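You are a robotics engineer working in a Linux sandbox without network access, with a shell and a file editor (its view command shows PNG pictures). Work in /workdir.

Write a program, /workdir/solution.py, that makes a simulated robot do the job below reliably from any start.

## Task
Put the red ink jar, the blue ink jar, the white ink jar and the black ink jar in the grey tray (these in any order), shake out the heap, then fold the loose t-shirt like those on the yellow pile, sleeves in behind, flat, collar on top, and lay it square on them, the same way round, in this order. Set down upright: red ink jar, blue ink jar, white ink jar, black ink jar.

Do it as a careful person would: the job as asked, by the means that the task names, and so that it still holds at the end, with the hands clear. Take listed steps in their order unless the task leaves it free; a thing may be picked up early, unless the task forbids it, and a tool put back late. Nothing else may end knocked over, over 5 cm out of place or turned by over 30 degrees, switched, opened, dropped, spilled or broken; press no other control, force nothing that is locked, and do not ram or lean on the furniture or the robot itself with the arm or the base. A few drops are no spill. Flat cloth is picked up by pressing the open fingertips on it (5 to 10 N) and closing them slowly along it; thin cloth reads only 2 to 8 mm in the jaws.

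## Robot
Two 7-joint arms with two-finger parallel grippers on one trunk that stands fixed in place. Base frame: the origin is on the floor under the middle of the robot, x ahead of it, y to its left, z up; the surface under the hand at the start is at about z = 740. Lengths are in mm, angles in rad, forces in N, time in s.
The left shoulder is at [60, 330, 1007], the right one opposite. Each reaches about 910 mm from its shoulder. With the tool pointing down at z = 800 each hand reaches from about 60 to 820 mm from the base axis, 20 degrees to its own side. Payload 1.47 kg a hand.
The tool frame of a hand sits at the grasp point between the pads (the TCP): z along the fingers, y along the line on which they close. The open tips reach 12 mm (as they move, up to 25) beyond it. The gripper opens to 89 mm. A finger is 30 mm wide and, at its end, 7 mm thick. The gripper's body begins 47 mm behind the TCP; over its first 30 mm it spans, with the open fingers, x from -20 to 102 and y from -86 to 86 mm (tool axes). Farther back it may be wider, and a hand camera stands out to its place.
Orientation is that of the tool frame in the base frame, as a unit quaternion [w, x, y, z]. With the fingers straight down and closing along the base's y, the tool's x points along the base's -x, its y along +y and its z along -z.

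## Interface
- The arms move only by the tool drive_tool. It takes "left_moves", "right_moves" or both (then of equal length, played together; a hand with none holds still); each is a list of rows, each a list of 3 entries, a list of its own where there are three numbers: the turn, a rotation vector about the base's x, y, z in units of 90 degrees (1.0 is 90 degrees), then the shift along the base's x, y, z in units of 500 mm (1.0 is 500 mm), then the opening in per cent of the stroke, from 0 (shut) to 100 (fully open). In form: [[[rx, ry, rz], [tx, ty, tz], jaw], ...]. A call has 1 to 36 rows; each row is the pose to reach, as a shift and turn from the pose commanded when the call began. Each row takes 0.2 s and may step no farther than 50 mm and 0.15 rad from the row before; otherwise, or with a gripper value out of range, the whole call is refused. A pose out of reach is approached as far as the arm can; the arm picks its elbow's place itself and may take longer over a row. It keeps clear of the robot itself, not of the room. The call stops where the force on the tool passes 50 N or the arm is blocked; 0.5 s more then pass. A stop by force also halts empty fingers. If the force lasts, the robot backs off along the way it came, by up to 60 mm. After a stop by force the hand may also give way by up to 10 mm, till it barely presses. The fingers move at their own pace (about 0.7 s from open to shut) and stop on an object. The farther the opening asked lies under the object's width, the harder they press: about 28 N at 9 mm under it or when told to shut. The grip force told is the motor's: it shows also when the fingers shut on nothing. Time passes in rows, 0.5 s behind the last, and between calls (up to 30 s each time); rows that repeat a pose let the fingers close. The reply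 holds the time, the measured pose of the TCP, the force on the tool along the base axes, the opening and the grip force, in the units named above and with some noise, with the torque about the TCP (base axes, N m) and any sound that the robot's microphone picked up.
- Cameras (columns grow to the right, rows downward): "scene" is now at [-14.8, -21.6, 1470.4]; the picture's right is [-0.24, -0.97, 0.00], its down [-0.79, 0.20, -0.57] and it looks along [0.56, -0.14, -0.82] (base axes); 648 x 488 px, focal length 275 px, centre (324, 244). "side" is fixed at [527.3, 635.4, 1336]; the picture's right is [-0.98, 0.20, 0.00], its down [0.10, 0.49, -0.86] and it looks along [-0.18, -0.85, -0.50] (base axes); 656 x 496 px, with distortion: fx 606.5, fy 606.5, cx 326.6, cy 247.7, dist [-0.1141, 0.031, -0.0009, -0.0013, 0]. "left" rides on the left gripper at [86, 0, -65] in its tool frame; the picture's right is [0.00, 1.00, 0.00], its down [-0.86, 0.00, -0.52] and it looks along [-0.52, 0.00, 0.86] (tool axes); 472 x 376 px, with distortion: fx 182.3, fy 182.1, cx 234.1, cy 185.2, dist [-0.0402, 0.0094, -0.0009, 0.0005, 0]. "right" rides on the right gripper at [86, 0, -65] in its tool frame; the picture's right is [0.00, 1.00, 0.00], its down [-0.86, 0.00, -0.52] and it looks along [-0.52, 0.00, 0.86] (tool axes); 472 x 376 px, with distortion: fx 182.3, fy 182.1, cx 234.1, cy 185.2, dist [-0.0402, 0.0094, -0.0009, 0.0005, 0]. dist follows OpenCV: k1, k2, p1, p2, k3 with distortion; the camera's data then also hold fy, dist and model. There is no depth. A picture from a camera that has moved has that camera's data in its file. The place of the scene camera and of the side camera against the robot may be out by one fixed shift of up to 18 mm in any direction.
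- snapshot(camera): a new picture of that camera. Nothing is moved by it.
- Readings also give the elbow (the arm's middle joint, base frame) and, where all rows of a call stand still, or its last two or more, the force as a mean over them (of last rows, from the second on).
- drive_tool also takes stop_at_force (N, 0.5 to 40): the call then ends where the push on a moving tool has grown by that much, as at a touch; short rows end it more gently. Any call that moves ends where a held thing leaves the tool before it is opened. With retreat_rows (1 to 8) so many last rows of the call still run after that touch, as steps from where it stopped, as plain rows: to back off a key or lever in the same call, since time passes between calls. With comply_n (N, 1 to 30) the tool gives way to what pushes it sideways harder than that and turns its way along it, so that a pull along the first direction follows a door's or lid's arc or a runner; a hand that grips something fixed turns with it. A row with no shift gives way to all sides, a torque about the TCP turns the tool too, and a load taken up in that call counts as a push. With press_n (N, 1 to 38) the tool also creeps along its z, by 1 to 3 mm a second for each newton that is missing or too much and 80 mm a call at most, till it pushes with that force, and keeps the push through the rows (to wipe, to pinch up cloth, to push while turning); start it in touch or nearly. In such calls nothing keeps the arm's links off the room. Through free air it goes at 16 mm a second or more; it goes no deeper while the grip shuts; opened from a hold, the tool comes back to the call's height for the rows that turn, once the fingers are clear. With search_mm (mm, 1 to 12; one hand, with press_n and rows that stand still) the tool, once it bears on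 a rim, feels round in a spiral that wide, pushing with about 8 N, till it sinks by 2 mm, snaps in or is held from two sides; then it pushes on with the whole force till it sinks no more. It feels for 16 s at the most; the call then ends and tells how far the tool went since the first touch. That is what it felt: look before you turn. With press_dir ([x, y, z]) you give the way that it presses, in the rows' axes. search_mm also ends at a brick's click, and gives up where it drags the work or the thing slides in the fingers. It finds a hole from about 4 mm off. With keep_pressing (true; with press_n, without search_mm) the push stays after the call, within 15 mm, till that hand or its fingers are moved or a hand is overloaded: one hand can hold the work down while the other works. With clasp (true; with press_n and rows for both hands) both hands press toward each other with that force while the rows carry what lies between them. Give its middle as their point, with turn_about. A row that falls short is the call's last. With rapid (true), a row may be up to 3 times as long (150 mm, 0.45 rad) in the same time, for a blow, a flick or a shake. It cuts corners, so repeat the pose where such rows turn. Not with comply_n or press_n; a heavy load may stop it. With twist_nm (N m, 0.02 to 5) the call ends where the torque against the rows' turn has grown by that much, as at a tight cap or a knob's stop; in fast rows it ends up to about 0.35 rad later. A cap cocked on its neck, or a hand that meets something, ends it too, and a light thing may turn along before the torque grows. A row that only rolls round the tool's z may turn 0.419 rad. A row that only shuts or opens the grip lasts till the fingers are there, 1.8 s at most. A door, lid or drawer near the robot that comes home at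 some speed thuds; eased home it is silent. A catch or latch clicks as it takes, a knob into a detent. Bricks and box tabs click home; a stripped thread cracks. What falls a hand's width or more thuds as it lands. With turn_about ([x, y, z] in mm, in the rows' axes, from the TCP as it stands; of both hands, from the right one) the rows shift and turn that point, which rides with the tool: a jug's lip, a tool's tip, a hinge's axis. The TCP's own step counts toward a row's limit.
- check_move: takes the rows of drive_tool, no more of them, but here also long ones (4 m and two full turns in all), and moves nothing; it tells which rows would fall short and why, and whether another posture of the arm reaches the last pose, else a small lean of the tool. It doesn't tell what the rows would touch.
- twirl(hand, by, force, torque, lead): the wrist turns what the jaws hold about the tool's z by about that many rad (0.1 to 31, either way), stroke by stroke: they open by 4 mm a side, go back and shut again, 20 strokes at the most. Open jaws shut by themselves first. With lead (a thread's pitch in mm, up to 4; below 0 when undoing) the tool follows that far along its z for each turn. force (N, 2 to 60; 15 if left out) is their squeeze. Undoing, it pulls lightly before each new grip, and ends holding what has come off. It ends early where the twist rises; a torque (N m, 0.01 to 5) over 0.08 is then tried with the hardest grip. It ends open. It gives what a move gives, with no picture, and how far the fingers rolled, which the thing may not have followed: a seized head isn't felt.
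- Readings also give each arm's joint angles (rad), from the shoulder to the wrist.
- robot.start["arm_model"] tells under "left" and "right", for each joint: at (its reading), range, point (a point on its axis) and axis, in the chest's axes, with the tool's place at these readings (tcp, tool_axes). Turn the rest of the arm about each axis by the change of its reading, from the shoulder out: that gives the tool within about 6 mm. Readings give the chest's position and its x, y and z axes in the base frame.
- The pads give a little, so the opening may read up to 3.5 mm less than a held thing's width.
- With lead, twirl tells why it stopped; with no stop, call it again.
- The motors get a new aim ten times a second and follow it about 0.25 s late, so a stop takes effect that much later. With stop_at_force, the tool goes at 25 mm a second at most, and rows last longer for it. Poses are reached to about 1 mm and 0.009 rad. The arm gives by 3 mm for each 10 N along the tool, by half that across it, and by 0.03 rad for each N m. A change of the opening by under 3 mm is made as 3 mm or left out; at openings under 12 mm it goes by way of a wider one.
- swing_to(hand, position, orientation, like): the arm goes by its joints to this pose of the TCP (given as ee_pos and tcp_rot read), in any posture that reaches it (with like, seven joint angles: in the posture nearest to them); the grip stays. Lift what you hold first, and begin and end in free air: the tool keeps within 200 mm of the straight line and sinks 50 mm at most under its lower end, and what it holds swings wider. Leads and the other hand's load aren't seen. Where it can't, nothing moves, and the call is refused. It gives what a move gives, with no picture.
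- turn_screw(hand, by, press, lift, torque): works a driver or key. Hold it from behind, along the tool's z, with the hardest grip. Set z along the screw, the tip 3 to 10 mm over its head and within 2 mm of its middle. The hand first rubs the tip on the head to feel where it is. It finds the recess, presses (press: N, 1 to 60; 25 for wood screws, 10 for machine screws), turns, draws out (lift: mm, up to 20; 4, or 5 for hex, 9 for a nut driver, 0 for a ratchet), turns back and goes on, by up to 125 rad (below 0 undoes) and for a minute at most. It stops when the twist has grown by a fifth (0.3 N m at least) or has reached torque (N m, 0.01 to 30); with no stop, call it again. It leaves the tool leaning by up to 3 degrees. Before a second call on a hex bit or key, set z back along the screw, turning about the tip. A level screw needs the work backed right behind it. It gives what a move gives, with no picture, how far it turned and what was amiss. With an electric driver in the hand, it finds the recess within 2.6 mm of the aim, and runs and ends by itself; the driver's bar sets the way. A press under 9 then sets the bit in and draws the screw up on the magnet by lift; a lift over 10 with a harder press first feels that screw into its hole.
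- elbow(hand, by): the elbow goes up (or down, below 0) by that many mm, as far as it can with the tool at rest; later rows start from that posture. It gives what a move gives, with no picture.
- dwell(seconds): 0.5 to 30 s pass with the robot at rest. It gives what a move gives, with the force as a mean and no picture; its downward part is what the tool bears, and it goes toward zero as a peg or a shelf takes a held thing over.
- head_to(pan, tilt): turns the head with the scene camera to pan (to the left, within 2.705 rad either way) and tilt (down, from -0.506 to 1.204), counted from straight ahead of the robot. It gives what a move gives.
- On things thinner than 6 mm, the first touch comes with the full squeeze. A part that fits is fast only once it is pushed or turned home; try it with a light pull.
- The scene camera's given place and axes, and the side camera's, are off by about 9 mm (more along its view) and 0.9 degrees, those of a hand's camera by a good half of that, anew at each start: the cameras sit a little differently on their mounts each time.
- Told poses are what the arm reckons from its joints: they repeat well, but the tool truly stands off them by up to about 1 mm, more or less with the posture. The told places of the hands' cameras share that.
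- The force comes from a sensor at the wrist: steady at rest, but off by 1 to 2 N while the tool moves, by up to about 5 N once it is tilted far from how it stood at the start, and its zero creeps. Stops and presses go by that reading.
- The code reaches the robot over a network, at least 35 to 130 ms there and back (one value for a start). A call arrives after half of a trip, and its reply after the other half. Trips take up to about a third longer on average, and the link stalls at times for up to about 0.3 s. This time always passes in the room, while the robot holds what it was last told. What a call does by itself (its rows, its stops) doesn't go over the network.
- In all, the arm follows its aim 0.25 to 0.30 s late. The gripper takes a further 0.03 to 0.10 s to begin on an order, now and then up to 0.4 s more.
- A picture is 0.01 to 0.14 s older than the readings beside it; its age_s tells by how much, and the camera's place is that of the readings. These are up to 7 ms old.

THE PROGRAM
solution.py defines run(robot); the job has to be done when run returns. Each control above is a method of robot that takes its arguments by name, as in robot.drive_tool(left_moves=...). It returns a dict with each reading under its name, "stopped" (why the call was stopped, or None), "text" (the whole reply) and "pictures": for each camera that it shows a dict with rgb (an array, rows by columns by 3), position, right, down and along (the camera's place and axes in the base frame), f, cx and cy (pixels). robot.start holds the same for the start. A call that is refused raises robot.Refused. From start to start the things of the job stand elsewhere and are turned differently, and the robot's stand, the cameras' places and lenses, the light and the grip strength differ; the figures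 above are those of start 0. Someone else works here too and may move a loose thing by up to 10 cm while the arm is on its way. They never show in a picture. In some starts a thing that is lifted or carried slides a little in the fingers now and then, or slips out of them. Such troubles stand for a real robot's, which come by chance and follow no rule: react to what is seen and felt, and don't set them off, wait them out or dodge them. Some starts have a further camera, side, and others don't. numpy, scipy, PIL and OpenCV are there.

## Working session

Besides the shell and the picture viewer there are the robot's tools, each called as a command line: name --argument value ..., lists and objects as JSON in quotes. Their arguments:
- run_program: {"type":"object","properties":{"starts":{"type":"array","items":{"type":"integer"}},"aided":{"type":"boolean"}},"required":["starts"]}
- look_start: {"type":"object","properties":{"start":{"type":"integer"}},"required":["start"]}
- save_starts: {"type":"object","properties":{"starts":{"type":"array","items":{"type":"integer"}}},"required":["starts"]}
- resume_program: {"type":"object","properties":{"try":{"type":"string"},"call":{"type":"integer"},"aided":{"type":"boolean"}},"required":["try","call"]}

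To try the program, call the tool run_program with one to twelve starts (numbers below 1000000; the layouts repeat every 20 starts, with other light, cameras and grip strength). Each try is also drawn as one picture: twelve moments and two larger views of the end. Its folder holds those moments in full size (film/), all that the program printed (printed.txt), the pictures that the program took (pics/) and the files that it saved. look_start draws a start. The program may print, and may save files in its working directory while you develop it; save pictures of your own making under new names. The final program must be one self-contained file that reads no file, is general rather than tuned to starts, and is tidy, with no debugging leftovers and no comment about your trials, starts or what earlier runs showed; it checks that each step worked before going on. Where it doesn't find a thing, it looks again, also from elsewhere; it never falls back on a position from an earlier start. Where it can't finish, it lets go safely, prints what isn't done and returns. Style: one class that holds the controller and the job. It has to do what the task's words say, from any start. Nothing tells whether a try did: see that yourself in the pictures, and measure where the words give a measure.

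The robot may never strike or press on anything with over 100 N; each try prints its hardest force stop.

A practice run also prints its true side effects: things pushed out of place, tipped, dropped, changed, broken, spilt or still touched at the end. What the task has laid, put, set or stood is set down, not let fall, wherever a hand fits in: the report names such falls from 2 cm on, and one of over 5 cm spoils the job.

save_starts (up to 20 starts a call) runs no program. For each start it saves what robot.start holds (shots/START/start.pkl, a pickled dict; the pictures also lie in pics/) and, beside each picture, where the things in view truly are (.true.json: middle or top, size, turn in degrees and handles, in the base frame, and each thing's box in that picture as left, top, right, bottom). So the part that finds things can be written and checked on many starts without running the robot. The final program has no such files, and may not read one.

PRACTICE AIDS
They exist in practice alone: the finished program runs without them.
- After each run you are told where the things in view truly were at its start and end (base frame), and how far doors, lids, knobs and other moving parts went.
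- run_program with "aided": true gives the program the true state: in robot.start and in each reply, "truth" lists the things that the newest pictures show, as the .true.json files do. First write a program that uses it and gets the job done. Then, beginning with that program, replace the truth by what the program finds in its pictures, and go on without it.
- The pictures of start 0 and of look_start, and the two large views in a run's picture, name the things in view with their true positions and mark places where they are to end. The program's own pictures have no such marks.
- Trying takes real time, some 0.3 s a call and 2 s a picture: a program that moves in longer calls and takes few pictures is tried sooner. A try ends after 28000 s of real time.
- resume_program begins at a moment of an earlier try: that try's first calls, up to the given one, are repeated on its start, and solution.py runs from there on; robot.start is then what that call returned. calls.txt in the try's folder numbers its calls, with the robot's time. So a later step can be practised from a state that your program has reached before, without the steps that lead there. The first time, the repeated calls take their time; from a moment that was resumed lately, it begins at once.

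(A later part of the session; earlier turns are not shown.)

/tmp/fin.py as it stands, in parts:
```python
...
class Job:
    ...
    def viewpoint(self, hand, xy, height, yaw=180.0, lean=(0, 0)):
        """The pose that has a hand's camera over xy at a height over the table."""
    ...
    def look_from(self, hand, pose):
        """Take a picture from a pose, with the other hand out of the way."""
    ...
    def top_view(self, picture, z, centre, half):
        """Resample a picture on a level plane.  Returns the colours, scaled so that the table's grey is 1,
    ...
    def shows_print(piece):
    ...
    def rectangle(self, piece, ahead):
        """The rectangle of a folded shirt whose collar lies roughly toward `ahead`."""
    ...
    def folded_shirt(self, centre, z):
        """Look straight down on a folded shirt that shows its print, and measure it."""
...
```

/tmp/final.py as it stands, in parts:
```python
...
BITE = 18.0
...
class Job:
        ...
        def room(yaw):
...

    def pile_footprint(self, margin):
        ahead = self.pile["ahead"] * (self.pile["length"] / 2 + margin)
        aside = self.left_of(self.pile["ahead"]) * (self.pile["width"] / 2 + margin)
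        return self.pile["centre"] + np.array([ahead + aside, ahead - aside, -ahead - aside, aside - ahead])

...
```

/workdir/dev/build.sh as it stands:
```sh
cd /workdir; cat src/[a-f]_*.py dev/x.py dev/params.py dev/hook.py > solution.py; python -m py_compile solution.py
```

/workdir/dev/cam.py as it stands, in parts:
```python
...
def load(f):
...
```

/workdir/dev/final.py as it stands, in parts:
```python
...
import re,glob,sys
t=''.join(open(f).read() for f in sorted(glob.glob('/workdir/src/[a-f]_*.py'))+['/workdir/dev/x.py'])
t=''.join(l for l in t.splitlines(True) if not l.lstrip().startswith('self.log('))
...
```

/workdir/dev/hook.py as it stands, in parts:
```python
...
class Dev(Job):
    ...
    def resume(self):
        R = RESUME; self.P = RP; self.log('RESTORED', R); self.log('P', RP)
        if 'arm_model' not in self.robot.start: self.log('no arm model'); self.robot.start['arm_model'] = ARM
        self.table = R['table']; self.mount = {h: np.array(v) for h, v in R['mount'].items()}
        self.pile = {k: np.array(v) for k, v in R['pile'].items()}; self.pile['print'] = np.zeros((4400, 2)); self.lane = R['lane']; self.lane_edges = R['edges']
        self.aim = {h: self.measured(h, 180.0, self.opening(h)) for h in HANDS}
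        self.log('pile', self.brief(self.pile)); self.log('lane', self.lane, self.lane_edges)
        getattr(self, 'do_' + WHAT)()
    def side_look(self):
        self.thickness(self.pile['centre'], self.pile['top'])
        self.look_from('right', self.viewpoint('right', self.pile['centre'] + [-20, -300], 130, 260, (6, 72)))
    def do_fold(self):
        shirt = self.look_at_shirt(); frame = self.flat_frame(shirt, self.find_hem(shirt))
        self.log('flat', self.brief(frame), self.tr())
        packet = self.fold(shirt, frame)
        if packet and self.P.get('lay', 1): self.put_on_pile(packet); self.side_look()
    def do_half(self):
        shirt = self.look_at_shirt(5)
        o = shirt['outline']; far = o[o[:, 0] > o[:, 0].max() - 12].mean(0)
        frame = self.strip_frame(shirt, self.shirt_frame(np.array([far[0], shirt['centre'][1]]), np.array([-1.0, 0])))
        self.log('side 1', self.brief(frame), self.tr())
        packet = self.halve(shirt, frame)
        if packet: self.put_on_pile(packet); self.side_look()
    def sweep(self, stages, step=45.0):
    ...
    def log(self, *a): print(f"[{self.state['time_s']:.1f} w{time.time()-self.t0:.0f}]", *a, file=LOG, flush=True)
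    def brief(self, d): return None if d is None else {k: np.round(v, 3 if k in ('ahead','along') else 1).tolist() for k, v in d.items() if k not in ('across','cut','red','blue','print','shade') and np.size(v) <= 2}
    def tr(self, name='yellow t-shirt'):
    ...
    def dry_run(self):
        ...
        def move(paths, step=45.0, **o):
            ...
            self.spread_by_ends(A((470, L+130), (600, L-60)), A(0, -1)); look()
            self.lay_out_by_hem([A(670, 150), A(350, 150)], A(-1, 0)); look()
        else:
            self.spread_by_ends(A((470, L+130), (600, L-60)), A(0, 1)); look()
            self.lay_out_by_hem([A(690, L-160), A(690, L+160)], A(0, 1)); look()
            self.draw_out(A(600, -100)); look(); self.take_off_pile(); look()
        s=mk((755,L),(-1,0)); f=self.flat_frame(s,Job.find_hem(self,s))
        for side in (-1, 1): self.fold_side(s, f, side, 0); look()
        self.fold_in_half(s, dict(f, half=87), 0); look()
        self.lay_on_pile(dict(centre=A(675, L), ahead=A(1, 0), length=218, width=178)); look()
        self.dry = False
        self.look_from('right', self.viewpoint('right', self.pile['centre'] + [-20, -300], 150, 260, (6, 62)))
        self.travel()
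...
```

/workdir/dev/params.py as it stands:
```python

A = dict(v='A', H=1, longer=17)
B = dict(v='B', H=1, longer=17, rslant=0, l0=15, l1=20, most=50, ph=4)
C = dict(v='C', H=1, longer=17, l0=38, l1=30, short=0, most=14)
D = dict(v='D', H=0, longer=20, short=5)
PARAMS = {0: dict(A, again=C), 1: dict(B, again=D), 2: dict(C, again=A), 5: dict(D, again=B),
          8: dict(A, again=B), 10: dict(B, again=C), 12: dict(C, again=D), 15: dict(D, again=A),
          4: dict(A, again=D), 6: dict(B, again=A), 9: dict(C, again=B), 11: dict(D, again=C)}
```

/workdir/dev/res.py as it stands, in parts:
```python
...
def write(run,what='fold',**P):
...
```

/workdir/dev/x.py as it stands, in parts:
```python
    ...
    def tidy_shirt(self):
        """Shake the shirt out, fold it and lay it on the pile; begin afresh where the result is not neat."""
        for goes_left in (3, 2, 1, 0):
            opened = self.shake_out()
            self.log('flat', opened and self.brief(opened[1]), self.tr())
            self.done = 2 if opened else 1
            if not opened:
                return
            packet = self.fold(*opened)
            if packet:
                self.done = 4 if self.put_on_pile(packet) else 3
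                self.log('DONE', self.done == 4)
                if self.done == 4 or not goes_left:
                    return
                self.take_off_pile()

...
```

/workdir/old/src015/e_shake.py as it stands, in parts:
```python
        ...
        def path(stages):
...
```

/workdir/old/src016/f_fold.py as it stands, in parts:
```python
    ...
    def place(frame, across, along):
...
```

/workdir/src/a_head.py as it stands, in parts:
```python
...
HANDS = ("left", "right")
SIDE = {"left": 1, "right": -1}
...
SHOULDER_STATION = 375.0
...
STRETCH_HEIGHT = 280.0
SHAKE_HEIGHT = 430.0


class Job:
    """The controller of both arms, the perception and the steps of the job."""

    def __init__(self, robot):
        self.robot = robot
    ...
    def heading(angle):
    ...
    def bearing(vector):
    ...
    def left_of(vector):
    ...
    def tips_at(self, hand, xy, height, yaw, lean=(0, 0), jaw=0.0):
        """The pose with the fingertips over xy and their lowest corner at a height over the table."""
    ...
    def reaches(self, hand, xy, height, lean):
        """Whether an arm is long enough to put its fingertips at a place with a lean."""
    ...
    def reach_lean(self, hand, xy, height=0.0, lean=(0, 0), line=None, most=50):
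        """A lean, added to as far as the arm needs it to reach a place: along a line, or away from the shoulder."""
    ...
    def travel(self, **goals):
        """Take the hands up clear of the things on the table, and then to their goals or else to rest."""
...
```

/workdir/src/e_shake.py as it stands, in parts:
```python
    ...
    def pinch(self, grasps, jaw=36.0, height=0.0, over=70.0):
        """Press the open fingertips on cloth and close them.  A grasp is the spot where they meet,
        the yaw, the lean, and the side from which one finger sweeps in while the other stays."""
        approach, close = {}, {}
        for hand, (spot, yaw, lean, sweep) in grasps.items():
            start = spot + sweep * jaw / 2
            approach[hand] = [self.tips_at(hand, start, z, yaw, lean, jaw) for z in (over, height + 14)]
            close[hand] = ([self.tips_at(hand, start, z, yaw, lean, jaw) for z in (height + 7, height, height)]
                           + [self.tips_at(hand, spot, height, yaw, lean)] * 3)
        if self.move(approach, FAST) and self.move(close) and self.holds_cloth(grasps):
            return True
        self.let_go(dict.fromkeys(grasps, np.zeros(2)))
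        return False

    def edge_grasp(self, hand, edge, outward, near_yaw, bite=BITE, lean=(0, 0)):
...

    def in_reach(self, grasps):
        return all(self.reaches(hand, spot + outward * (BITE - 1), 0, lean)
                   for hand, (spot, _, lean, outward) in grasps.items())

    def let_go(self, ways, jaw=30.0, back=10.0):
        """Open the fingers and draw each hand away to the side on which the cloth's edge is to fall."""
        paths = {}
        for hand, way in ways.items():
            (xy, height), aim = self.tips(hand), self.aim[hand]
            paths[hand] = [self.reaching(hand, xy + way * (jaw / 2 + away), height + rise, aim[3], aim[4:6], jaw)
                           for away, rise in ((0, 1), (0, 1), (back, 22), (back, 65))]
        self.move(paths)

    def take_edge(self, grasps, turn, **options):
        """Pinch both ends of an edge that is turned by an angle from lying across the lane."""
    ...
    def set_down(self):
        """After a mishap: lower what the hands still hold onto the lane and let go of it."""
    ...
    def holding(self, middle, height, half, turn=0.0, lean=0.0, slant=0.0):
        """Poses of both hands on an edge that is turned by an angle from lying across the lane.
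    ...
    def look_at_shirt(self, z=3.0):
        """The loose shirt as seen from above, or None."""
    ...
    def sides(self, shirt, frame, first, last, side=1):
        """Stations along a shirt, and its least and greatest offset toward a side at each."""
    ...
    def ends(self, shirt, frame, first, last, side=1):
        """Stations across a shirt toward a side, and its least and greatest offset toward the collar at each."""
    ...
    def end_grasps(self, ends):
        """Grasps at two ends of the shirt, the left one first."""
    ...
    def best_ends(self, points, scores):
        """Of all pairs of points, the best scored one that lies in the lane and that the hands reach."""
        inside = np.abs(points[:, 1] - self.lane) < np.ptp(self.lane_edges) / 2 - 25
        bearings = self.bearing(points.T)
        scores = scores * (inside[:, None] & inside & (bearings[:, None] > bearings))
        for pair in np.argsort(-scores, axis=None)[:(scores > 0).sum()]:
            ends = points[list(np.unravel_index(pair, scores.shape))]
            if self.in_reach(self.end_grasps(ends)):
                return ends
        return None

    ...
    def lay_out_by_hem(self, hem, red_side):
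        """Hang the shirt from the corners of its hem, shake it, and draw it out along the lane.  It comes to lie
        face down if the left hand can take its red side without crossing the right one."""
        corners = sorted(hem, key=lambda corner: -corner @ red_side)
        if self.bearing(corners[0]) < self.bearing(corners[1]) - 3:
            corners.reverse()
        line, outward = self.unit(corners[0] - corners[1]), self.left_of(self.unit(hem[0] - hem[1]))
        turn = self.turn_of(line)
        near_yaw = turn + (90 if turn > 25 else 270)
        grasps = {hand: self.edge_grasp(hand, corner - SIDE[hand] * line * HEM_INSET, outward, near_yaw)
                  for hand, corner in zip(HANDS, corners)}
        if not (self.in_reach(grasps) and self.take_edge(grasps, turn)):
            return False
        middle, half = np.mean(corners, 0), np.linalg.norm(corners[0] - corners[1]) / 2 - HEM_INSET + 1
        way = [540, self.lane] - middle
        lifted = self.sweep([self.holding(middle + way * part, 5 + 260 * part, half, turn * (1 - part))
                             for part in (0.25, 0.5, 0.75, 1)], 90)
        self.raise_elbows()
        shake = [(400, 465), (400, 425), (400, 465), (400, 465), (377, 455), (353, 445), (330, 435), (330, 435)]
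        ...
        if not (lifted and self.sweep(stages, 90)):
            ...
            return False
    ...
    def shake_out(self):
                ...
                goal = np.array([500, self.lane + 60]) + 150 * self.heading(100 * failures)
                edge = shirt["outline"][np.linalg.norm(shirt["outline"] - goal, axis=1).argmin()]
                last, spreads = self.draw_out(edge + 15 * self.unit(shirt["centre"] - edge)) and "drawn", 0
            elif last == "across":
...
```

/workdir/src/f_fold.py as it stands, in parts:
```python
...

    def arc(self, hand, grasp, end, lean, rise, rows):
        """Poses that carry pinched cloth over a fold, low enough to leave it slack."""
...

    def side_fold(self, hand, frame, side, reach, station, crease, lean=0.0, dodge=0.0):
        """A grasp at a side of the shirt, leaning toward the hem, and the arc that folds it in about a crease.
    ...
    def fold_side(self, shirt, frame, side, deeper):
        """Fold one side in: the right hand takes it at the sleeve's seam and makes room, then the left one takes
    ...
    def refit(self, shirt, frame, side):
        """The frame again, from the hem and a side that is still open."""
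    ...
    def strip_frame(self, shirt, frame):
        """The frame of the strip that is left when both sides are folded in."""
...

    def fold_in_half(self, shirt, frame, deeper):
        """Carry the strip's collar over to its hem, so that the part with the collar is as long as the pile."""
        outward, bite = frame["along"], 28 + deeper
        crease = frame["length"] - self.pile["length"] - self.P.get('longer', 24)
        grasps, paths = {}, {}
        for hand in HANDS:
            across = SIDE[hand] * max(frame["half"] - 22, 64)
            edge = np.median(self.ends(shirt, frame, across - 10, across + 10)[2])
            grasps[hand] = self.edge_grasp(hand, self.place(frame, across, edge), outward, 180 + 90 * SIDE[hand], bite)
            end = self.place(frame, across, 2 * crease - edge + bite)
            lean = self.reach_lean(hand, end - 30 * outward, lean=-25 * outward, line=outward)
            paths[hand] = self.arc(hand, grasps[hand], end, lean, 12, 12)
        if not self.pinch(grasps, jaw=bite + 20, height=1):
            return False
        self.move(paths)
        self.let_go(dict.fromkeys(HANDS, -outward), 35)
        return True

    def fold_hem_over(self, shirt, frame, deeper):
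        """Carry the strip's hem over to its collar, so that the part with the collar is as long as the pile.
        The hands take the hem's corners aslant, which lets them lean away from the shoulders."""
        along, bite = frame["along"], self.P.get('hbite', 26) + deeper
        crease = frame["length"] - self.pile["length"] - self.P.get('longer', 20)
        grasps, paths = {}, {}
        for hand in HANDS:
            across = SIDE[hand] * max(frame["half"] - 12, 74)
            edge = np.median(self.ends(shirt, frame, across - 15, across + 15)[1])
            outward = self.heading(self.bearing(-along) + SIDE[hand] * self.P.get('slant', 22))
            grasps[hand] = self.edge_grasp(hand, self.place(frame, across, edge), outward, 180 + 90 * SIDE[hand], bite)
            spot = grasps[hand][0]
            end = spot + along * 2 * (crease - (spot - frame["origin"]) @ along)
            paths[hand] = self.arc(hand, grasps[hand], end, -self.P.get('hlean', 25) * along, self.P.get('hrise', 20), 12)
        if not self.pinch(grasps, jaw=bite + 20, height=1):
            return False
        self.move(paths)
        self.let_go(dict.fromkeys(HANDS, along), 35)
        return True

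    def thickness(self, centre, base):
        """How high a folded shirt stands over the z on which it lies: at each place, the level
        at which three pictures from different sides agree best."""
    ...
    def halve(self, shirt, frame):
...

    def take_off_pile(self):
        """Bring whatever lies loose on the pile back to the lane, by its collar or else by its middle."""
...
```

View /tmp/a.png

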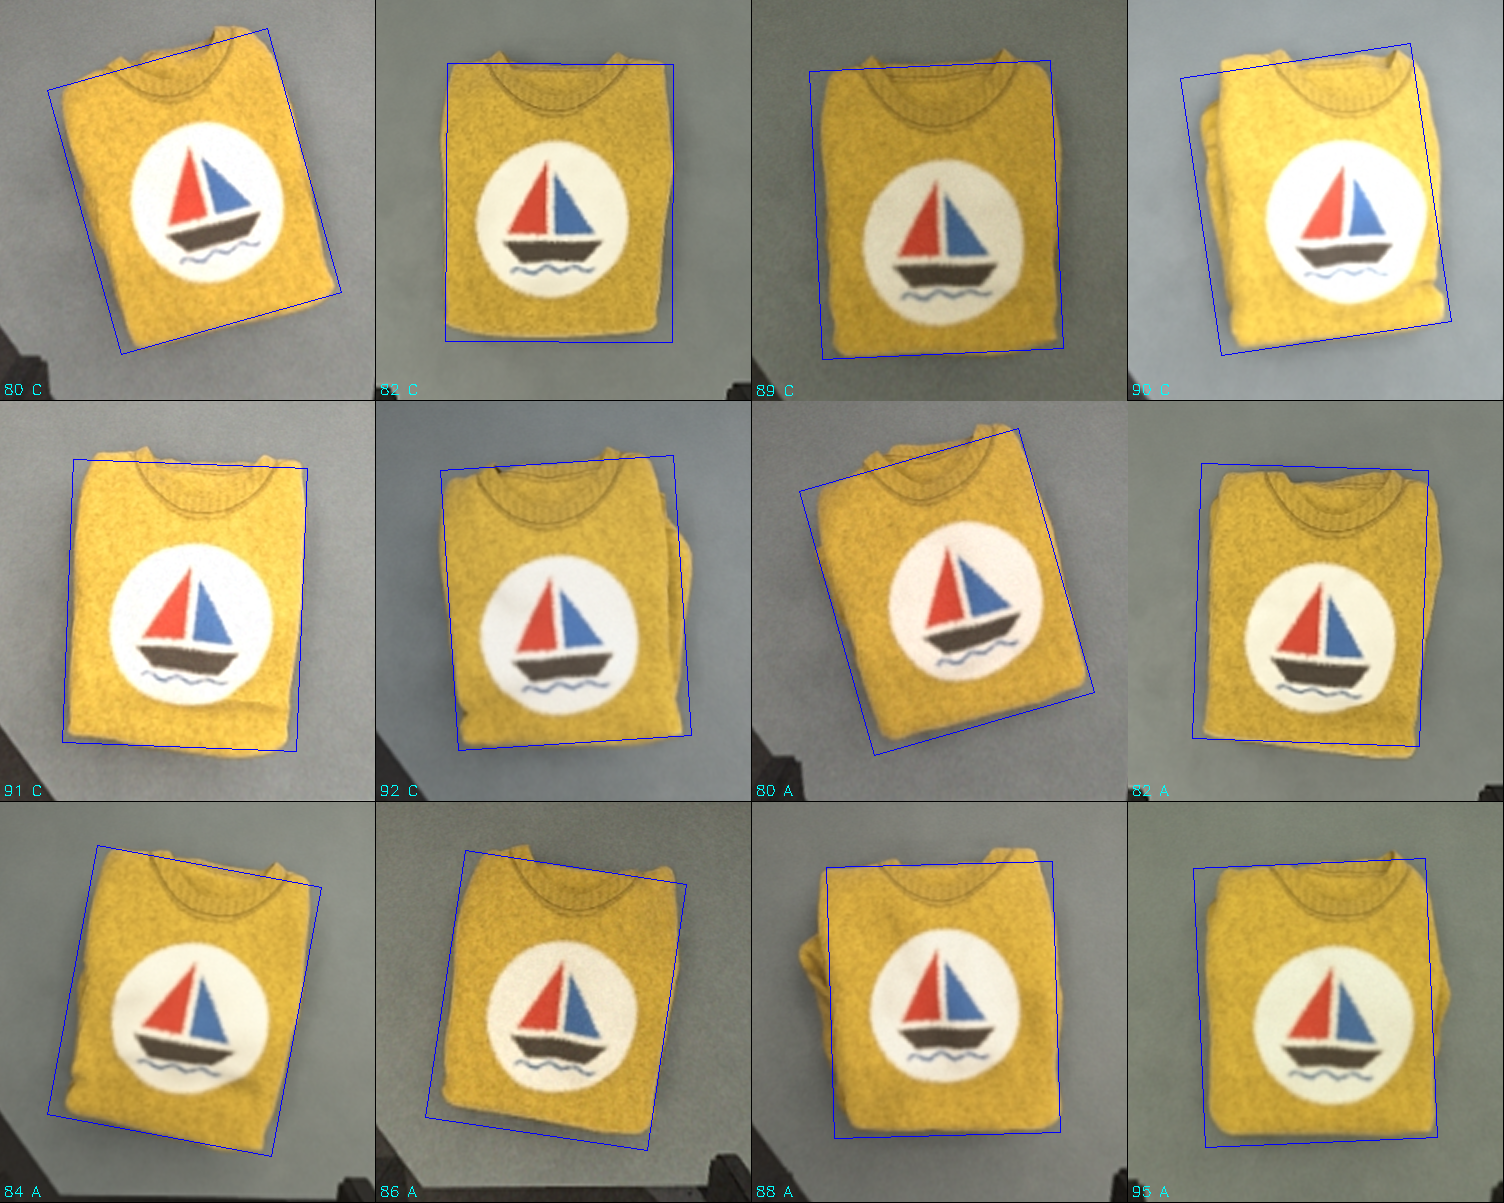

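```bash
cd /workdir; grep -h "thick" runs/02[012]_*/log.txt | sed 's/.*thick//' | awk '{printf "%s | ", $0} NR%3==0{print ""}'; echo; grep -H "\] P " runs/01[89]*/log.txt runs/02[01]*/log.txt | cut -c1-200; grep -h "fold_hem_over<halve ok" runs/022_start8[029]/log.txt | cut -c1-260; sed -n 1,40p dev/kin.py
```

```text
 0.95 [31. 37. 40. 40.] 40.1400000000001 |  0.96 [29.5 38.5 41.5 44.5] 45.5 |  1.0 [31. 37. 40. 40.] 39.1400000000001 | 
 1.0 [34.  38.5 40.  41.5] 41.5 |  0.88 [31.  35.5 37.  38.5] 39.92999999999995 |  1.0 [32.5 40.  40.  41.5] 42.92999999999995 | 
 0.89 [32.5 38.5 41.5 43. ] 43.92999999999995 |  1.0 [29.5 34.  34.  35.5] 35.92999999999995 |  0.94 [31.  35.5 35.5 37. ] 37.780000000000086 | 
 0.99 [34.  40.  41.5 43. ] 42.65000000000009 |  0.94 [31.  43.  49.  50.5] 53.780000000000086 |  1.0 [28.  32.5 34.  35.5] 35.780000000000086 | 
 0.97 [35.5 40.  41.5 43. ] 42.65000000000009 |  0.97 [29.5 32.5 34.  35.5] 37.29000000000008 |  1.0 [29.5 38.5 40.  41.5] 40.97000000000003 | 
 0.88 [31.  35.5 38.5 40. ] 42.29000000000008 |  1.0 [32.5 34.  35.5 37. ] 36.97000000000003 |  0.92 [35.5 41.5 44.5 44.5] 48.05000000000007 | 
 1.0 [32.5 35.5 37.  38.5] 38.91000000000008 |  0.64 [10. 10. 10. 10.] 1.9100000000000819 |  1.0 [29.5 32.5 35.5 37. ] 37.750000000000114 | 
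 0.97 [29.5 34.  34.  34. ] 34.60000000000002 |  0.74 [32.5 37.  37.  38.5] 36.750000000000114 |  0.99 [32.5 37.  37.  38.5] 38.60000000000002 | 
 0.89 [31.  37.  38.5 38.5] 39.6400000000001 |  1.0 [32.5 40.  40.  41.5] 41.38000000000011 |  0.91 [29.5 34.  34.  34. ] 37.6400000000001 | 
 1.0 [32.5 40.  41.5 41.5] 42.38000000000011 |  0.95 [31.  35.5 35.5 38.5] 38.770000000000095 |  0.98 [31.  34.  35.5 35.5] 37.770000000000095 | 
 1.0 [32.5 38.5 38.5 38.5] 39.51999999999998 |  0.89 [28.  38.5 41.5 43. ] 42.770000000000095 |  1.0 [32.5 37.  38.5 38.5] 39.51999999999998 | 
 0.79 [31.  35.5 37.  37. ] 37.74000000000012 |  1.0 [29.5 35.5 37.  37. ] 36.610000000000014 |  0.97 [32.5 37.  37.  38.5] 40.74000000000012 | 
 1.0 [31.  37.  43.  44.5] 45.610000000000014 |  0.82 [34.  38.5 40.  40. ] 42.74000000000012 |  1.0 [32.5 37.  38.5 38.5] 38.92999999999995 | 
 0.76 [37.  41.5 43.  46. ] 59.74000000000012 |  1.0 [35.5 41.5 43.  43. ] 41.92999999999995 |  0.97 [32.5 40.  44.5 52. ] 54.960000000000036 | 
 0.99 [31.  35.5 37.  38.5] 36.700000000000045 |  0.8 [34.  41.5 44.5 46. ] 45.960000000000036 |  1.0 [34. 37. 40. 40.] 38.700000000000045 | 
 0.95 [31.  34.  35.5 37. ] 35.6400000000001 |  1.0 [31.  35.5 37.  37. ] 36.55000000000007 |  0.97 [29.5 46.  49.  50.5] 54.6400000000001 | 
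 1.0 [34. 40. 43. 46.] 47.55000000000007 |  1.0 [29.5 34.  37.  38.5] 39.67000000000007 |  1.0 [29.5 35.5 37.  37. ] 39.52999999999997 | 
 0.98 [31.  35.5 40.  41.5] 45.67000000000007 |  1.0 [35.5 40.  43.  43. ] 43.52999999999997 | 
runs/018_start62/log.txt:[307.4 w0] P 4 {}
runs/018_start62/log.txt:[307.4 w0] P {'H': 1}
runs/019_start62/log.txt:[307.4 w0] P 4 {}
runs/019_start62/log.txt:[307.4 w0] P {'H': 1}
runs/020_start62/log.txt:[307.4 w0] P 4 {}
runs/020_start62/log.txt:[307.4 w0] P {'H': 1}
runs/021_start62/log.txt:[307.4 w0] P 4 {}
runs/021_start62/log.txt:[307.4 w0] P {'H': 1, 'longer': 10, 'film': 2}
[340.4 w2778]     fold_hem_over<halve ok | L [357, 116, 786, 295, 25, 1] F[0.3, 0.8, 1.6] o3.2 g27.9 E[26, 228, 1285] | R [366, -13, 786, 71, 25, 1] F[0.4, 0.5, -0.4] o2.4 g28.2 E[39, -190, 1269]  
[599.1 w6439]     fold_hem_over<halve ok | L [364, 116, 786, 293, 25, 0] F[0.1, 1.1, 0.6] o2.4 g27.4 E[37, 228, 1286] | R [368, -13, 787, 69, 25, 0] F[0.0, 0.4, 0.2] o2.4 g27.9 E[34, -185, 1266]  
[344.3 w2568]     fold_hem_over<halve ok | L [358, 120, 786, 293, 25, 0] F[0.1, -0.2, 0.3] o3.3 g27.8 E[32, 232, 1287] | R [364, -10, 786, 69, 25, 0] F[0.2, 0.9, 0.3] o3.3 g28.1 E[28, -183, 1264]  
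[871.2 w9251]     fold_hem_over<halve ok | L [353, 125, 786, 293, 25, 0] F[0.3, -1.1, 0.2] o3.5 g27.7 E[25, 235, 1287] | R [358, -3, 786, 69, 25, 0] F[-0.1, 0.7, 0.5] o2.9 g27.9 E[24, -182, 1263]  
[346.2 w3255]     fold_hem_over<halve ok | L [358, 111, 789, 292, 25, 0] F[0.5, -0.4, 0.9] o3.1 g27.7 E[32, 234, 1287] | R [360, -17, 786, 68, 25, 0] F[-0.3, 0.7, -0.3] o3.6 g28.0 E[-32, -154, 1229]  
[621.3 w6647]     fold_hem_over<halve ok | L [363, 112, 786, 293, 25, 0] F[0.1, -0.5, 1.1] o3.1 g28.2 E[36, 229, 1286] | R [354, -18, 786, 68, 25, 0] F[0.0, 0.2, -0.1] o2.9 g28.4 E[-36, -157, 1230]  
import numpy as np, pickle
from scipy.spatial.transform import Rotation as Rot
from scipy.optimize import least_squares
from base0 import tool
S=pickle.load(open('/workdir/shots/0/start.pkl','rb'))
CH=np.array([0,0,1007.])
def rod(a,t):
    K=np.array([[0,-a[2],a[1]],[a[2],0,-a[0]],[-a[1],a[0],0]]); return np.eye(3)+np.sin(t)*K+(1-np.cos(t))*K@K
def fk(h,q,full=False):
    m=S['arm_model'][h]; R=np.eye(3); t=np.zeros(3); P=[];A=[]
    for i in range(7):
        a=np.array(m['axis'][i]); a=a/np.linalg.norm(a); p=np.array(m['point'][i])
        P.append(R@p+t+CH); A.append(R@a)
        Ri=rod(a,q[i]-m['at'][i]); t=t+R@(p-Ri@p); R=R@Ri
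    pos=R@np.array(m['tcp'])+t+CH; M=R@np.array(m['tool_axes']).T
    return (pos,M,np.array(P),np.array(A)) if full else (pos,M)
def ik(h,pos,rot,q0,it=60):
    q=np.array(q0,float); rg=np.array(S['arm_model'][h]['range']); T=rot.as_matrix()
    for _ in range(it):
        p,M,P,A=fk(h,q,True)
        e=np.r_[(pos-p)/300, Rot.from_matrix(T@M.T).as_rotvec()]
        if np.linalg.norm(e)<1e-3: break
        J=np.r_[np.cross(A,p-P).T/300, A.T]
        dq=J.T@np.linalg.solve(J@J.T+0.003*np.eye(6),e)
        q=np.clip(q+dq*min(1,0.4/np.abs(dq).max()),rg[:,0],rg[:,1])
    return q,np.linalg.norm(e[:3])*300,np.linalg.norm(e[3:])
if __name__=='__main__':
    print(fk('left',[1.621, -0.401, -1.738, 2.122, -0.475, 1.004, -3.002]))
    for h in ('left','right'):
        q=[0,0,0,1.3,0,1.3,0]; print(h,fk(h,q,True)[:3])
    for pitch,z in ((0,755),(20,755),(35,755),(0,1000),(0,1100),(45,1200),(45,1300),(60,1400),(90,1400),(90,1500)):
        out=[]
        for y in (-300,-200,-100,0,100,200,300,500):
            az=np.degrees(np.arctan2(y-330,500)); q=[-np.radians(az),0,0,1.3,0,1.3,0]; best=None
            for x in range(300,950,20):
                az=np.degrees(np.arctan2(y-330,x-60))
                q2,ep,er=ik('left',np.array([x,y,z]),tool(az,-pitch)*Rot.from_euler('z',np.pi),q)
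                if ep<2 and er<0.01: best=x; q=q2
            out.append((y,best))
        print(pitch,z,out)
```

```bash
cd /workdir; cp -r src old/src022; cp dev/x.py old/src022/x.py; cat dev/ed.py; python - <<'E'
import re
def sub(f,a,b):
    s=open(f).read(); assert s.count(a)==1,(f,a,s.count(a)); open(f,'w').write(s.replace(a,b))
def between(f,a,b,new):
    s=open(f).read(); i=s.index(a); j=s.index(b,i) if b else len(s); open(f,'w').write(s[:i]+new+s[j:])
F='src/f_fold.py'
between(F,'    def arc(','    def side_fold(','''    def arc(self, hand, grasp, end, lean, rise, rows, turn=0.0):
        """Poses that carry pinched cloth over a fold, low enough to leave it slack."""
        start, yaw, first_lean, _ = grasp
        peak = 0.375 * np.linalg.norm(end - start)
        poses = []
        for part in np.arange(1, rows + 1) / rows:
            done = (part + np.sin(np.pi * part / 2) ** 2) / 2
            poses.append(self.tips_at(hand, start + (end - start) * done, peak * np.sin(np.pi * part) + rise * part,
                                      yaw + turn * done, first_lean + (lean - first_lean) * done))
        return poses

''')
between(F,'    def fold_in_half(','    def take_off_pile(','''    def fold_in_half(self, shirt, frame, deeper):
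        """Carry the strip's hem over to its collar, so that the part with the collar is as long as the pile.
        The hands take the hem's corners aslant, which lets them lean away from the shoulders to reach them."""
        along, bite = frame["along"], PACKET_BITE - 2 + deeper
        crease = frame["length"] - self.pile["length"] - FOLD_ALLOWANCE
        grasps, paths = {}, {}
        for hand in HANDS:
            across, slant = SIDE[hand] * max(frame["half"] - 12, 74), SIDE[hand] * SLANT
            edge = self.place(frame, across, np.median(self.ends(shirt, frame, across - 15, across + 15)[1]))
            outward = self.heading(self.bearing(-along) + slant)
            grasps[hand] = self.edge_grasp(hand, edge, outward, 180 + 90 * SIDE[hand], bite)
            spot = grasps[hand][0]
            end = spot + along * 2 * (crease - (spot - frame["origin"]) @ along)
            paths[hand] = self.arc(hand, grasps[hand], end, -20 * along, 20, 12, turn=-slant)
        if not self.pinch(grasps, jaw=bite + 20, height=1):
            return False
        self.move(paths)
        self.let_go(dict.fromkeys(HANDS, along), 35)
        return True

    def is_square(self, packet):
        """Whether a folded shirt has about the pile's size, with nothing that sticks out of its rectangle."""
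        axes = np.array([packet["ahead"], self.left_of(packet["ahead"])])
        size = np.array([packet["length"], packet["width"]])
        beyond = (np.abs((packet["outline"] - packet["centre"]) @ axes.T) - size / 2).max()
        self.log('  misfit', round(beyond), round(packet['width']), round(packet['length']))
        return beyond < 15 and np.abs(size - [self.pile["length"], self.pile["width"]]).max() < 25

    def look_at_packet(self, ahead):
        """The folded shirt in the lane, its collar toward `ahead`, if it is square and face down; else None."""
        shirt = self.look_at_shirt(15)
        if shirt is None or self.shows_print(shirt):
            return None
        packet = dict(shirt, **self.rectangle(shirt, self.rectangle(shirt, ahead)["ahead"]))
        self.log('half', self.brief(packet), self.tr())
        return packet if self.is_square(packet) else None

    def fold_sides(self, shirt, frame):
        """Fold both sides onto the back; returns the strip and its frame if its edges are straight, else None."""
        for side in (-1, 1):
            for deeper in (0, 6, 12):
                folded = self.fold_side(shirt, frame, side, deeper)
                shirt = self.look_at_shirt(5)
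                if shirt is None:
                    return None
                if folded:
                    break
                frame = self.refit(shirt, frame, side)
            frame = self.refit(shirt, frame, 1) if side < 0 else self.strip_frame(shirt, frame)
            reach = self.sides(shirt, frame, 15, SHOULDER_STATION, side)[2]
            self.log('side', side, folded, reach[::9].round().tolist(), self.brief(frame), self.tr())
            if np.abs(reach - self.pile["width"] / 2).max() > 25:
                return None
        return shirt, frame

    def fold_strip(self, shirt, frame):
        """Fold the strip in half; returns the folded shirt if it is neat, else None."""
        for deeper in (0, 8, 16):
            if self.fold_in_half(shirt, frame, deeper):
                return self.look_at_packet(frame["along"])
            shirt = self.look_at_shirt(5)
            if shirt is None:
                break
            frame = self.strip_frame(shirt, frame)
        return None

    # --------------------------------------------------------- laying on the pile

    def longest_draw(self, corner, ahead, hang, height):
        """How far ahead of a corner of the pile the right hand gets at a height, up to the shirt's hang."""
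        lean = LAY_LEAN[0] * ahead + SLANT * self.left_of(ahead)
        for draw in np.arange(hang, hang / 2, -5):
            xy = corner + ahead * draw
            if self.reaches("right", xy, height, self.reach_lean("right", xy, height, lean, most=14)):
                return draw
        return hang / 2

    def lay_on_pile(self, packet):
        """Hang the folded shirt from the corners of its fold and draw it onto the pile, collar first and face up.
        The right hand has to slant to reach the pile; it does so from the start, so as not to twist the cloth."""
        outward, half = -packet["ahead"], max(packet["width"] / 2 - 20, 64)
        fold, turn, line = packet["centre"] + outward * packet["length"] / 2, self.bearing(outward), self.left_of(outward)
        grasps = {hand: self.edge_grasp(hand, fold + SIDE[hand] * half * line, outward, 180 + 90 * SIDE[hand],
                                        PACKET_BITE, (hand == "right") * SLANT * line) for hand in HANDS}
        self.travel()
        if not self.take_edge(grasps, turn, jaw=PACKET_BITE + 22, height=3, over=80):
            return False
        hang, top = packet["length"] - PACKET_BITE, self.pile["top"] - self.table["left"]
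        high = hang + top + 25
        lift = [self.holding(fold - outward * (PACKET_BITE + 0.4 * hang * part), high * part, half, turn,
                             LAY_LEAN[0] * part, SLANT) for part in (0.1, 0.3, 0.65, 1)]
        ahead, turn = self.pile["ahead"], self.bearing(self.pile["ahead"])
        near = self.pile["centre"] - ahead * (packet["length"] / 2 - PACKET_BITE + 8)
        draw = self.longest_draw(near - self.left_of(ahead) * half, ahead, hang, hang + top)
        self.log('  run', round(draw), round(hang))
        if not self.sweep(lift + [self.holding(near + ahead * draw, high, half, turn, LAY_LEAN[0], SLANT)] * 6):
            self.set_down()
            return False
        self.sweep([self.holding(near + ahead * min(draw, hang * (1 - part)),
                                 top + 5 + hang * (1 - part) + 10 * np.sin(np.pi * part), half, turn,
                                 np.interp(part, [0, 1], LAY_LEAN), SLANT) for part in np.arange(0, 11) / 10])
        self.let_go(dict.fromkeys(HANDS, -ahead), 30, back=15)
        return True

    def height_on_pile(self):
        """How high the shirt on the pile rises over the others: at each place, the level
        at which three pictures from different sides agree best."""
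        centre, base = self.pile["centre"], self.pile["top"]
        poses = [self.viewpoint("left", centre + (25, 80 * side), base - self.table["left"] + 260, lean=(12, -10 * side))
                 for side in (-1, 0, 1)]
        pictures = [self.look_from("left", pose) for pose in poses]
        levels, discord = np.arange(10, 76, 1.5), []
        for level in levels:
            views = [self.top_view(picture, base + level, centre, 66)[0] for picture in pictures]
            details = [view - cv2.GaussianBlur(view, (0, 0), 6) for view in views]
            discord.append(cv2.GaussianBlur(np.var(details, 0).sum(-1), (0, 0), 5))
        sure = np.min(discord, 0) < 0.3 * np.mean(discord, 0)
        self.log('  thick', sure.mean().round(2), sure.any() and np.percentile(levels[np.argmin(discord, 0)[sure]], [50, 90, 97, 100]), self.tr()['top_z'] - base)
        return np.percentile(levels[np.argmin(discord, 0)[sure]], 97) if sure.any() else 0.0

    def lies_on_pile(self):
        """Whether the shirt lies square and flat on the pile, the same way round, with its print in the middle."""
        top = self.folded_shirt(self.pile["centre"], self.pile["top"] + 15)
        self.log('laid', self.brief(top), self.tr(), self.tr('folded yellow t-shirt'))
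        if top is None or not self.is_square(top):
            return False
        aside = ((top["red"].mean(0) + top["blue"].mean(0)) / 2 - top["centre"]) @ self.left_of(top["ahead"])
        self.log('  aside', round(aside))
        return (abs(aside) < 20 and top["ahead"] @ self.pile["ahead"] > np.cos(np.radians(10))
                and np.linalg.norm(top["centre"] - self.pile["centre"]) < 15 and self.height_on_pile() < HIGHEST_FOLD)

''')
sub('src/a_head.py','SHAKE_HEIGHT = 430.0\n','''SHAKE_HEIGHT = 430.0
FOLD_ALLOWANCE = 14.0
PACKET_BITE = 28.0
SLANT = 22.0
LAY_LEAN = (38.0, 30.0)
HIGHEST_FOLD = 46.0
''')
sub('dev/x.py','            packet = self.fold(*opened)\n','            strip = self.fold_sides(*opened)\n            packet = strip and self.fold_strip(*strip)\n')
sub('dev/hook.py',"packet = self.fold(shirt, frame)","strip = self.fold_sides(shirt, frame); packet = strip and self.fold_strip(*strip)")
sub('dev/hook.py',"packet = self.halve(shirt, frame)","packet = self.fold_strip(shirt, frame)")
sub('dev/hook.py',"        self.thickness(self.pile['centre'], self.pile['top'])\n","")
E
python - <<'E'
import pickle
S=pickle.load(open('/workdir/shots/0/start.pkl','rb')); print(S['arm_model']['left']['range'])
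E
cat dev/t_mock.py; grep -h "\] lane" runs/022*/log.txt runs/016*/log.txt | cut -c1-140
```

```text
def sub(f,a,b):
    f='/workdir/'+f; s=open(f).read(); assert s.count(a)==1,(f,a,s.count(a)); open(f,'w').write(s.replace(a,b))
def between(f,a,b,new):
    f='/workdir/'+f; s=open(f).read(); i=s.index(a); j=s.index(b,i) if b else len(s); open(f,'w').write(s[:i]+new+s[j:])
[[-3.05433, 3.05433], [-2.02458, 2.05949], [-3.05433, 3.05433], [-0.05236, 3.15905], [-3.05433, 3.05433], [-1.65806, 3.10669], [-3.05433, 3.05433]]
import sys; sys.path.insert(0,'/workdir/dev')
from mock import *
for d,c,a in (('A',(505,425),3),('B',(519,421),29),('B',(497,436),-11)):
    J=solution.Dev(Mock(0)); J.P={'dry':d}; J.lane=60; J.lane_edges=(-190,310); J.travel()
    J.pile=dict(centre=np.array(c,float),ahead=J.heading(a),top=780,length=206,width=177)
    J.dry_run(); print(d,J.state['time_s'])
[219.1 w402] lane 59.58624519567678 (np.float64(-193.0), np.float64(312.17249039135356))
[221.9 w408] lane 57.698821917325674 (np.float64(-174.54545454545453), np.float64(289.9430983801059))
[222.9 w418] lane 62.20238396567841 (np.float64(-186.66666666666666), np.float64(311.0714345980235))
[193.6 w362] lane 80.15894961591401 (np.float64(-171.0174637163568), np.float64(331.3353629481848))
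[201.1 w375] lane 76.88580568345664 (np.float64(-173.1), np.float64(326.87161136691327))
[196.6 w367] lane 83.72256850485283 (np.float64(-154.3125), np.float64(321.75763700970566))
[199.3 w369] lane 71.10241949871953 (np.float64(-199.66666666666666), np.float64(341.8715056641057))
[203.7 w372] lane 48 (np.float64(-246.0), np.float64(279.9550733256157))
[195.8 w362] lane 58.7022369593646 (np.float64(-198.3), np.float64(315.7044739187292))
[207.8 w422] lane 79.71620807171897 (np.float64(-187.2), np.float64(346.6324161434379))
[212.4 w379] lane 81.51957298571173 (np.float64(-181.05), np.float64(344.0891459714235))
[205.7 w387] lane 59.429888754253 (np.float64(-190.5), np.float64(309.359777508506))
[203.6 w385] lane 59.510148340371885 (np.float64(-191.45454545454547), np.float64(310.47484213528924))
[198.3 w362] lane 75.28439385841054 (np.float64(-162.8181818181818), np.float64(313.3869695350029))
[200.3 w376] lane 80.72064576996652 (np.float64(-169.68487328595387), np.float64(331.1261648258869))
[199.6 w386] lane 54.807594935950306 (np.float64(-206.55), np.float64(316.1651898719006))
[205.7 w393] lane 48 (np.float64(-241.63636363636363), np.float64(280.94910936083687))
[208.8 w369] lane 60.86335120799461 (np.float64(-193.875), np.float64(315.6017024159892))
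[195.2 w383] lane 78.86449864751188 (np.float64(-188.3181818181818), np.float64(346.0471791132056))
[202.1 w362] lane 48.71770378015245 (np.float64(-207.3), np.float64(304.7354075603049))
[215.0 w409] lane 80.41349440296757 (np.float64(-146.83333333333334), np.float64(307.6603221392685))
[189.8 w351] lane 78.2994918703493 (np.float64(-187.5), np.float64(344.0989837406986))
[233.2 w440] lane 50.18395364035723 (np.float64(-200.625), np.float64(300.99290728071446))
[187.7 w337] lane 71.60464681150768 (np.float64(-169.5), np.float64(312.70929362301536))
```

```bash
cd /workdir; python - <<'E'
import sys; sys.path.insert(0,'dev')
from ed import *
F='src/e_shake.py'
sub(F,"for z in (over, height + 14)]","for z in (over, height + 20, height + 14)]")
between(F,'    def in_reach(','    def let_go(','''    def can_take(self, grasps):
        """Whether the arms reach their grasps, and the open fingers keep clear of the tray there."""
        for hand, (spot, _, lean, outward) in grasps.items():
            corners = [spot + outward * along + self.left_of(outward) * aside
                       for along in (-15, 60) for aside in (-15, 15)]
            if self.room(corners).min() < 15 or not self.reaches(hand, spot + outward * (BITE - 1), 0, lean):
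                return False
        return True

''')
sub(F,"inside = np.abs(points[:, 1] - self.lane) < np.ptp(self.lane_edges) / 2 - 25","inside = (np.abs(points[:, 1] - self.lane) < np.ptp(self.lane_edges) / 2 - 25) & (self.room(points) > 40)")
sub(F,"self.in_reach(self.end_grasps(ends))","self.can_take(self.end_grasps(ends))")
sub(F,"self.in_reach(grasps)","self.can_take(grasps)")
sub(F,'''                edge = shirt["outline"][np.linalg.norm(shirt["outline"] - goal, axis=1).argmin()]
''','''                points = shirt["outline"][self.room(shirt["outline"]) > 50]
                edge = points[np.linalg.norm(points - goal, axis=1).argmin()]
''')
sub('src/d_pile.py','''    def pile_footprint(''','''    def room(self, points):
        """How far points lie from the tray and from where the jars stood."""
        hull = cv2.convexHull(np.float32(self.tray_side))
        return np.array([-cv2.pointPolygonTest(hull, xy.tolist(), True) for xy in points])

    def pile_footprint(''')
sub('dev/hook.py',"self.lane_edges = R['edges']\n","self.lane_edges = R['edges']; self.tray_side = np.array([[380, self.lane_edges[0]], [650, self.lane_edges[0]], [500, -350.]])\n")
sub('dev/hook.py',"centre=A(675, L), ahead=A(1, 0)","centre=A(440, L), ahead=A(-1, 0)")
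sub('dev/t_mock.py',"J.lane_edges=(-190,310);","J.lane_edges=(-190,310); J.tray_side=np.array([[380,-190],[650,-190],[500,-350.]]);")
sub('dev/hook.py',"dict(f, half=87)","dict(f, half=87, length=421)")
E
echo "PARAMS = {}" > dev/params.py; sh dev/build.sh; python dev/t_mock.py 2>&1 | tail; grep -c . log.txt; grep -i "short\|refus" log.txt | cut -c1-250 | head; python dev/final.py /tmp/final.py
```

```text
B 133.80000000000007
   far left [751. 136. 895.] 643
   far left [751. 136. 895.] 643
   far left [751. 136. 895.] 643
   far left [751. 136. 895.] 643
   far left [751. 136. 895.] 643
   far left [751. 136. 895.] 643
   far left [751. 136. 895.] 643
   far left [751. 136. 895.] 643
B 133.60000000000005
1181 122 fold, turn, line = packet["centre"] + outward * packet["length"] / 2, self.bearing(outward), self.left_of(outward)
1207 121 poses = [self.viewpoint("left", centre + (25, 80 * side), base - self.table["left"] + 260, lean=(12, -10 * side))
1295 linesgrep: log.txt: No such file or directory
grep: log.txt: No such file or directory
```

```bash
cd /workdir; python - <<'E'
import sys; sys.path.insert(0,'dev')
from ed import *
F='src/f_fold.py'
sub(F,'''        fold, turn, line = packet["centre"] + outward * packet["length"] / 2, self.bearing(outward), self.left_of(outward)
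''','''        fold = packet["centre"] + outward * packet["length"] / 2
        turn, line = self.bearing(outward), self.left_of(outward)
''')
sub(F,'''        poses = [self.viewpoint("left", centre + (25, 80 * side), base - self.table["left"] + 260, lean=(12, -10 * side))
                 for side in (-1, 0, 1)]
        pictures = [self.look_from("left", pose) for pose in poses]
''','''        height = base - self.table["left"] + 260
        poses = [self.viewpoint("left", centre + (25, 80 * side), height, lean=(12, -10 * side)) for side in (-1, 0, 1)]
        pictures = [self.look_from("left", pose) for pose in poses]
''')
import res; res.write('016_start62','half')
E
python dev/final.py /tmp/final.py; cat dev/t_same.py
```

```text
1296 lines
import sys,pickle; sys.path.insert(0,'/workdir/dev')
from mock import *
rec=[]
class M(Mock):
    def drive_tool(s,**k):
        rec.append(np.concatenate([np.r_[r[0],r[1],r[2]/100] for h in ('left_moves','right_moves') for r in k.get(h,[])])); return super().drive_tool(**k)
for d,c,a in (('A',(505,425),3),('B',(519,421),29)):
    J=solution.Dev(M(0)); J.P={'dry':d}; J.lane=60; J.lane_edges=(-190,310); J.travel()
    J.pile=dict(centre=np.array(c,float),ahead=J.heading(a),top=780,length=206,width=177)
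    J.dry_run(); J.set_down()
from seq import views
import re,ast
for r in ['016_start64','016_start79']:
    t=open(f'/workdir/runs/{r}/log.txt').read().replace('np.float64','')
    J=solution.Job(M(0)); J.log=lambda *a:None; J.P={}; J.brief=J.tr=lambda *a:None
    J.pile=dict(centre=np.array([505.,425]),ahead=J.heading(3),top=780,length=211,width=177); J.travel()
    J.lane=float(re.findall(r'\] lane (\S+)',t)[0]); J.lane_edges=ast.literal_eval(re.findall(r'\] lane \S+ (.*)',t)[0])
    def prep(f):
        p=P(load(f)); p['mount']=np.array(re.findall(r'pile True \[(.*?)\]',t)[0].split(),float)*('left' in f); p['grey']=J.table_grey(p,'left'); return p
    V=views(r); J.look_from=lambda *a: prep(V.pop(0)); J.snapshot=lambda c: prep(pics(r,'scene')[0]); V[:]=V[-5:]
    o=J.shake_out(); pk=J.fold(*o); rec.append(np.r_[pk['centre'],J.misfit(pk)]); J.lay_on_pile(pk)
if sys.argv[1]=='save': pickle.dump(rec,open('/tmp/same.pkl','wb')); print(len(rec))
else:
    old=pickle.load(open('/tmp/same.pkl','rb')); print(len(old),len(rec),[(i,len(a),len(b)) for i,(a,b) in enumerate(zip(old,rec)) if len(a)!=len(b) or np.abs(a-b).max()>1e-6])
```

resume_program --try "016_start62" --call 198 --aided true

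```text
start 62: the program ran to its end; ended at 372 s after 39 calls; force stops 0; side effects: none; picture: runs/023_start62/film.png
truly, at the start (base frame, mm): red ink jar middle [446.0, -232.0, 774.0], turned -178.0 degrees; jar tray top [577.0, -268.0, 753.0], turned -88.0 degrees; blue ink jar middle [448.0, -312.0, 774.0], turned -138.0 degrees; white ink jar middle [374.0, -234.0, 774.0], turned -98.0 degrees; black ink jar middle [376.0, -314.0, 774.0], turned -58.0 degrees; yellow t-shirt middle [539.0, 93.0, 772.0], its own corners (two of the hem, then the upper outer ends) [[460.0, 89.0, 741.0], [532.0, 97.0, 741.0], [588.0, -5.0, 741.0], [484.0, 170.0, 741.0]], the middle of its top edge [623.0, 71.0, 745.0], 21% lying open; jar board middle [497.0, -270.0, 744.0], turned -88.0 degrees; grey tray middle [577.0, -268.0, 761.0], turned -88.0 degrees
truly, at the end (base frame, mm): red ink jar middle [612.0, -232.0, 778.0], turned -179.0 degrees; jar tray top [577.0, -268.0, 753.0], turned -88.0 degrees; blue ink jar middle [612.0, -302.0, 778.0], turned -139.0 degrees; white ink jar middle [541.0, -235.0, 778.0], turned -98.0 degrees; black ink jar middle [542.0, -304.0, 778.0], turned -59.0 degrees; yellow t-shirt middle [502.0, 402.0, 796.0], its own corners (two of the hem, then the upper outer ends) [[588.0, 451.0, 790.0], [561.0, 347.0, 788.0], [498.0, 373.0, 801.0], [530.0, 424.0, 800.0]], the middle of its top edge [626.0, 396.0, 780.0], 29% lying open; folded yellow t-shirt middle [510.0, 401.0, 771.0], turned -94.0 degrees; folded yellow t-shirt middle [520.0, 400.0, 750.0], turned -96.0 degrees; jar board middle [497.0, -270.0, 744.0], turned -88.0 degrees; grey tray middle [577.0, -268.0, 761.0], turned -88.0 degrees
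```

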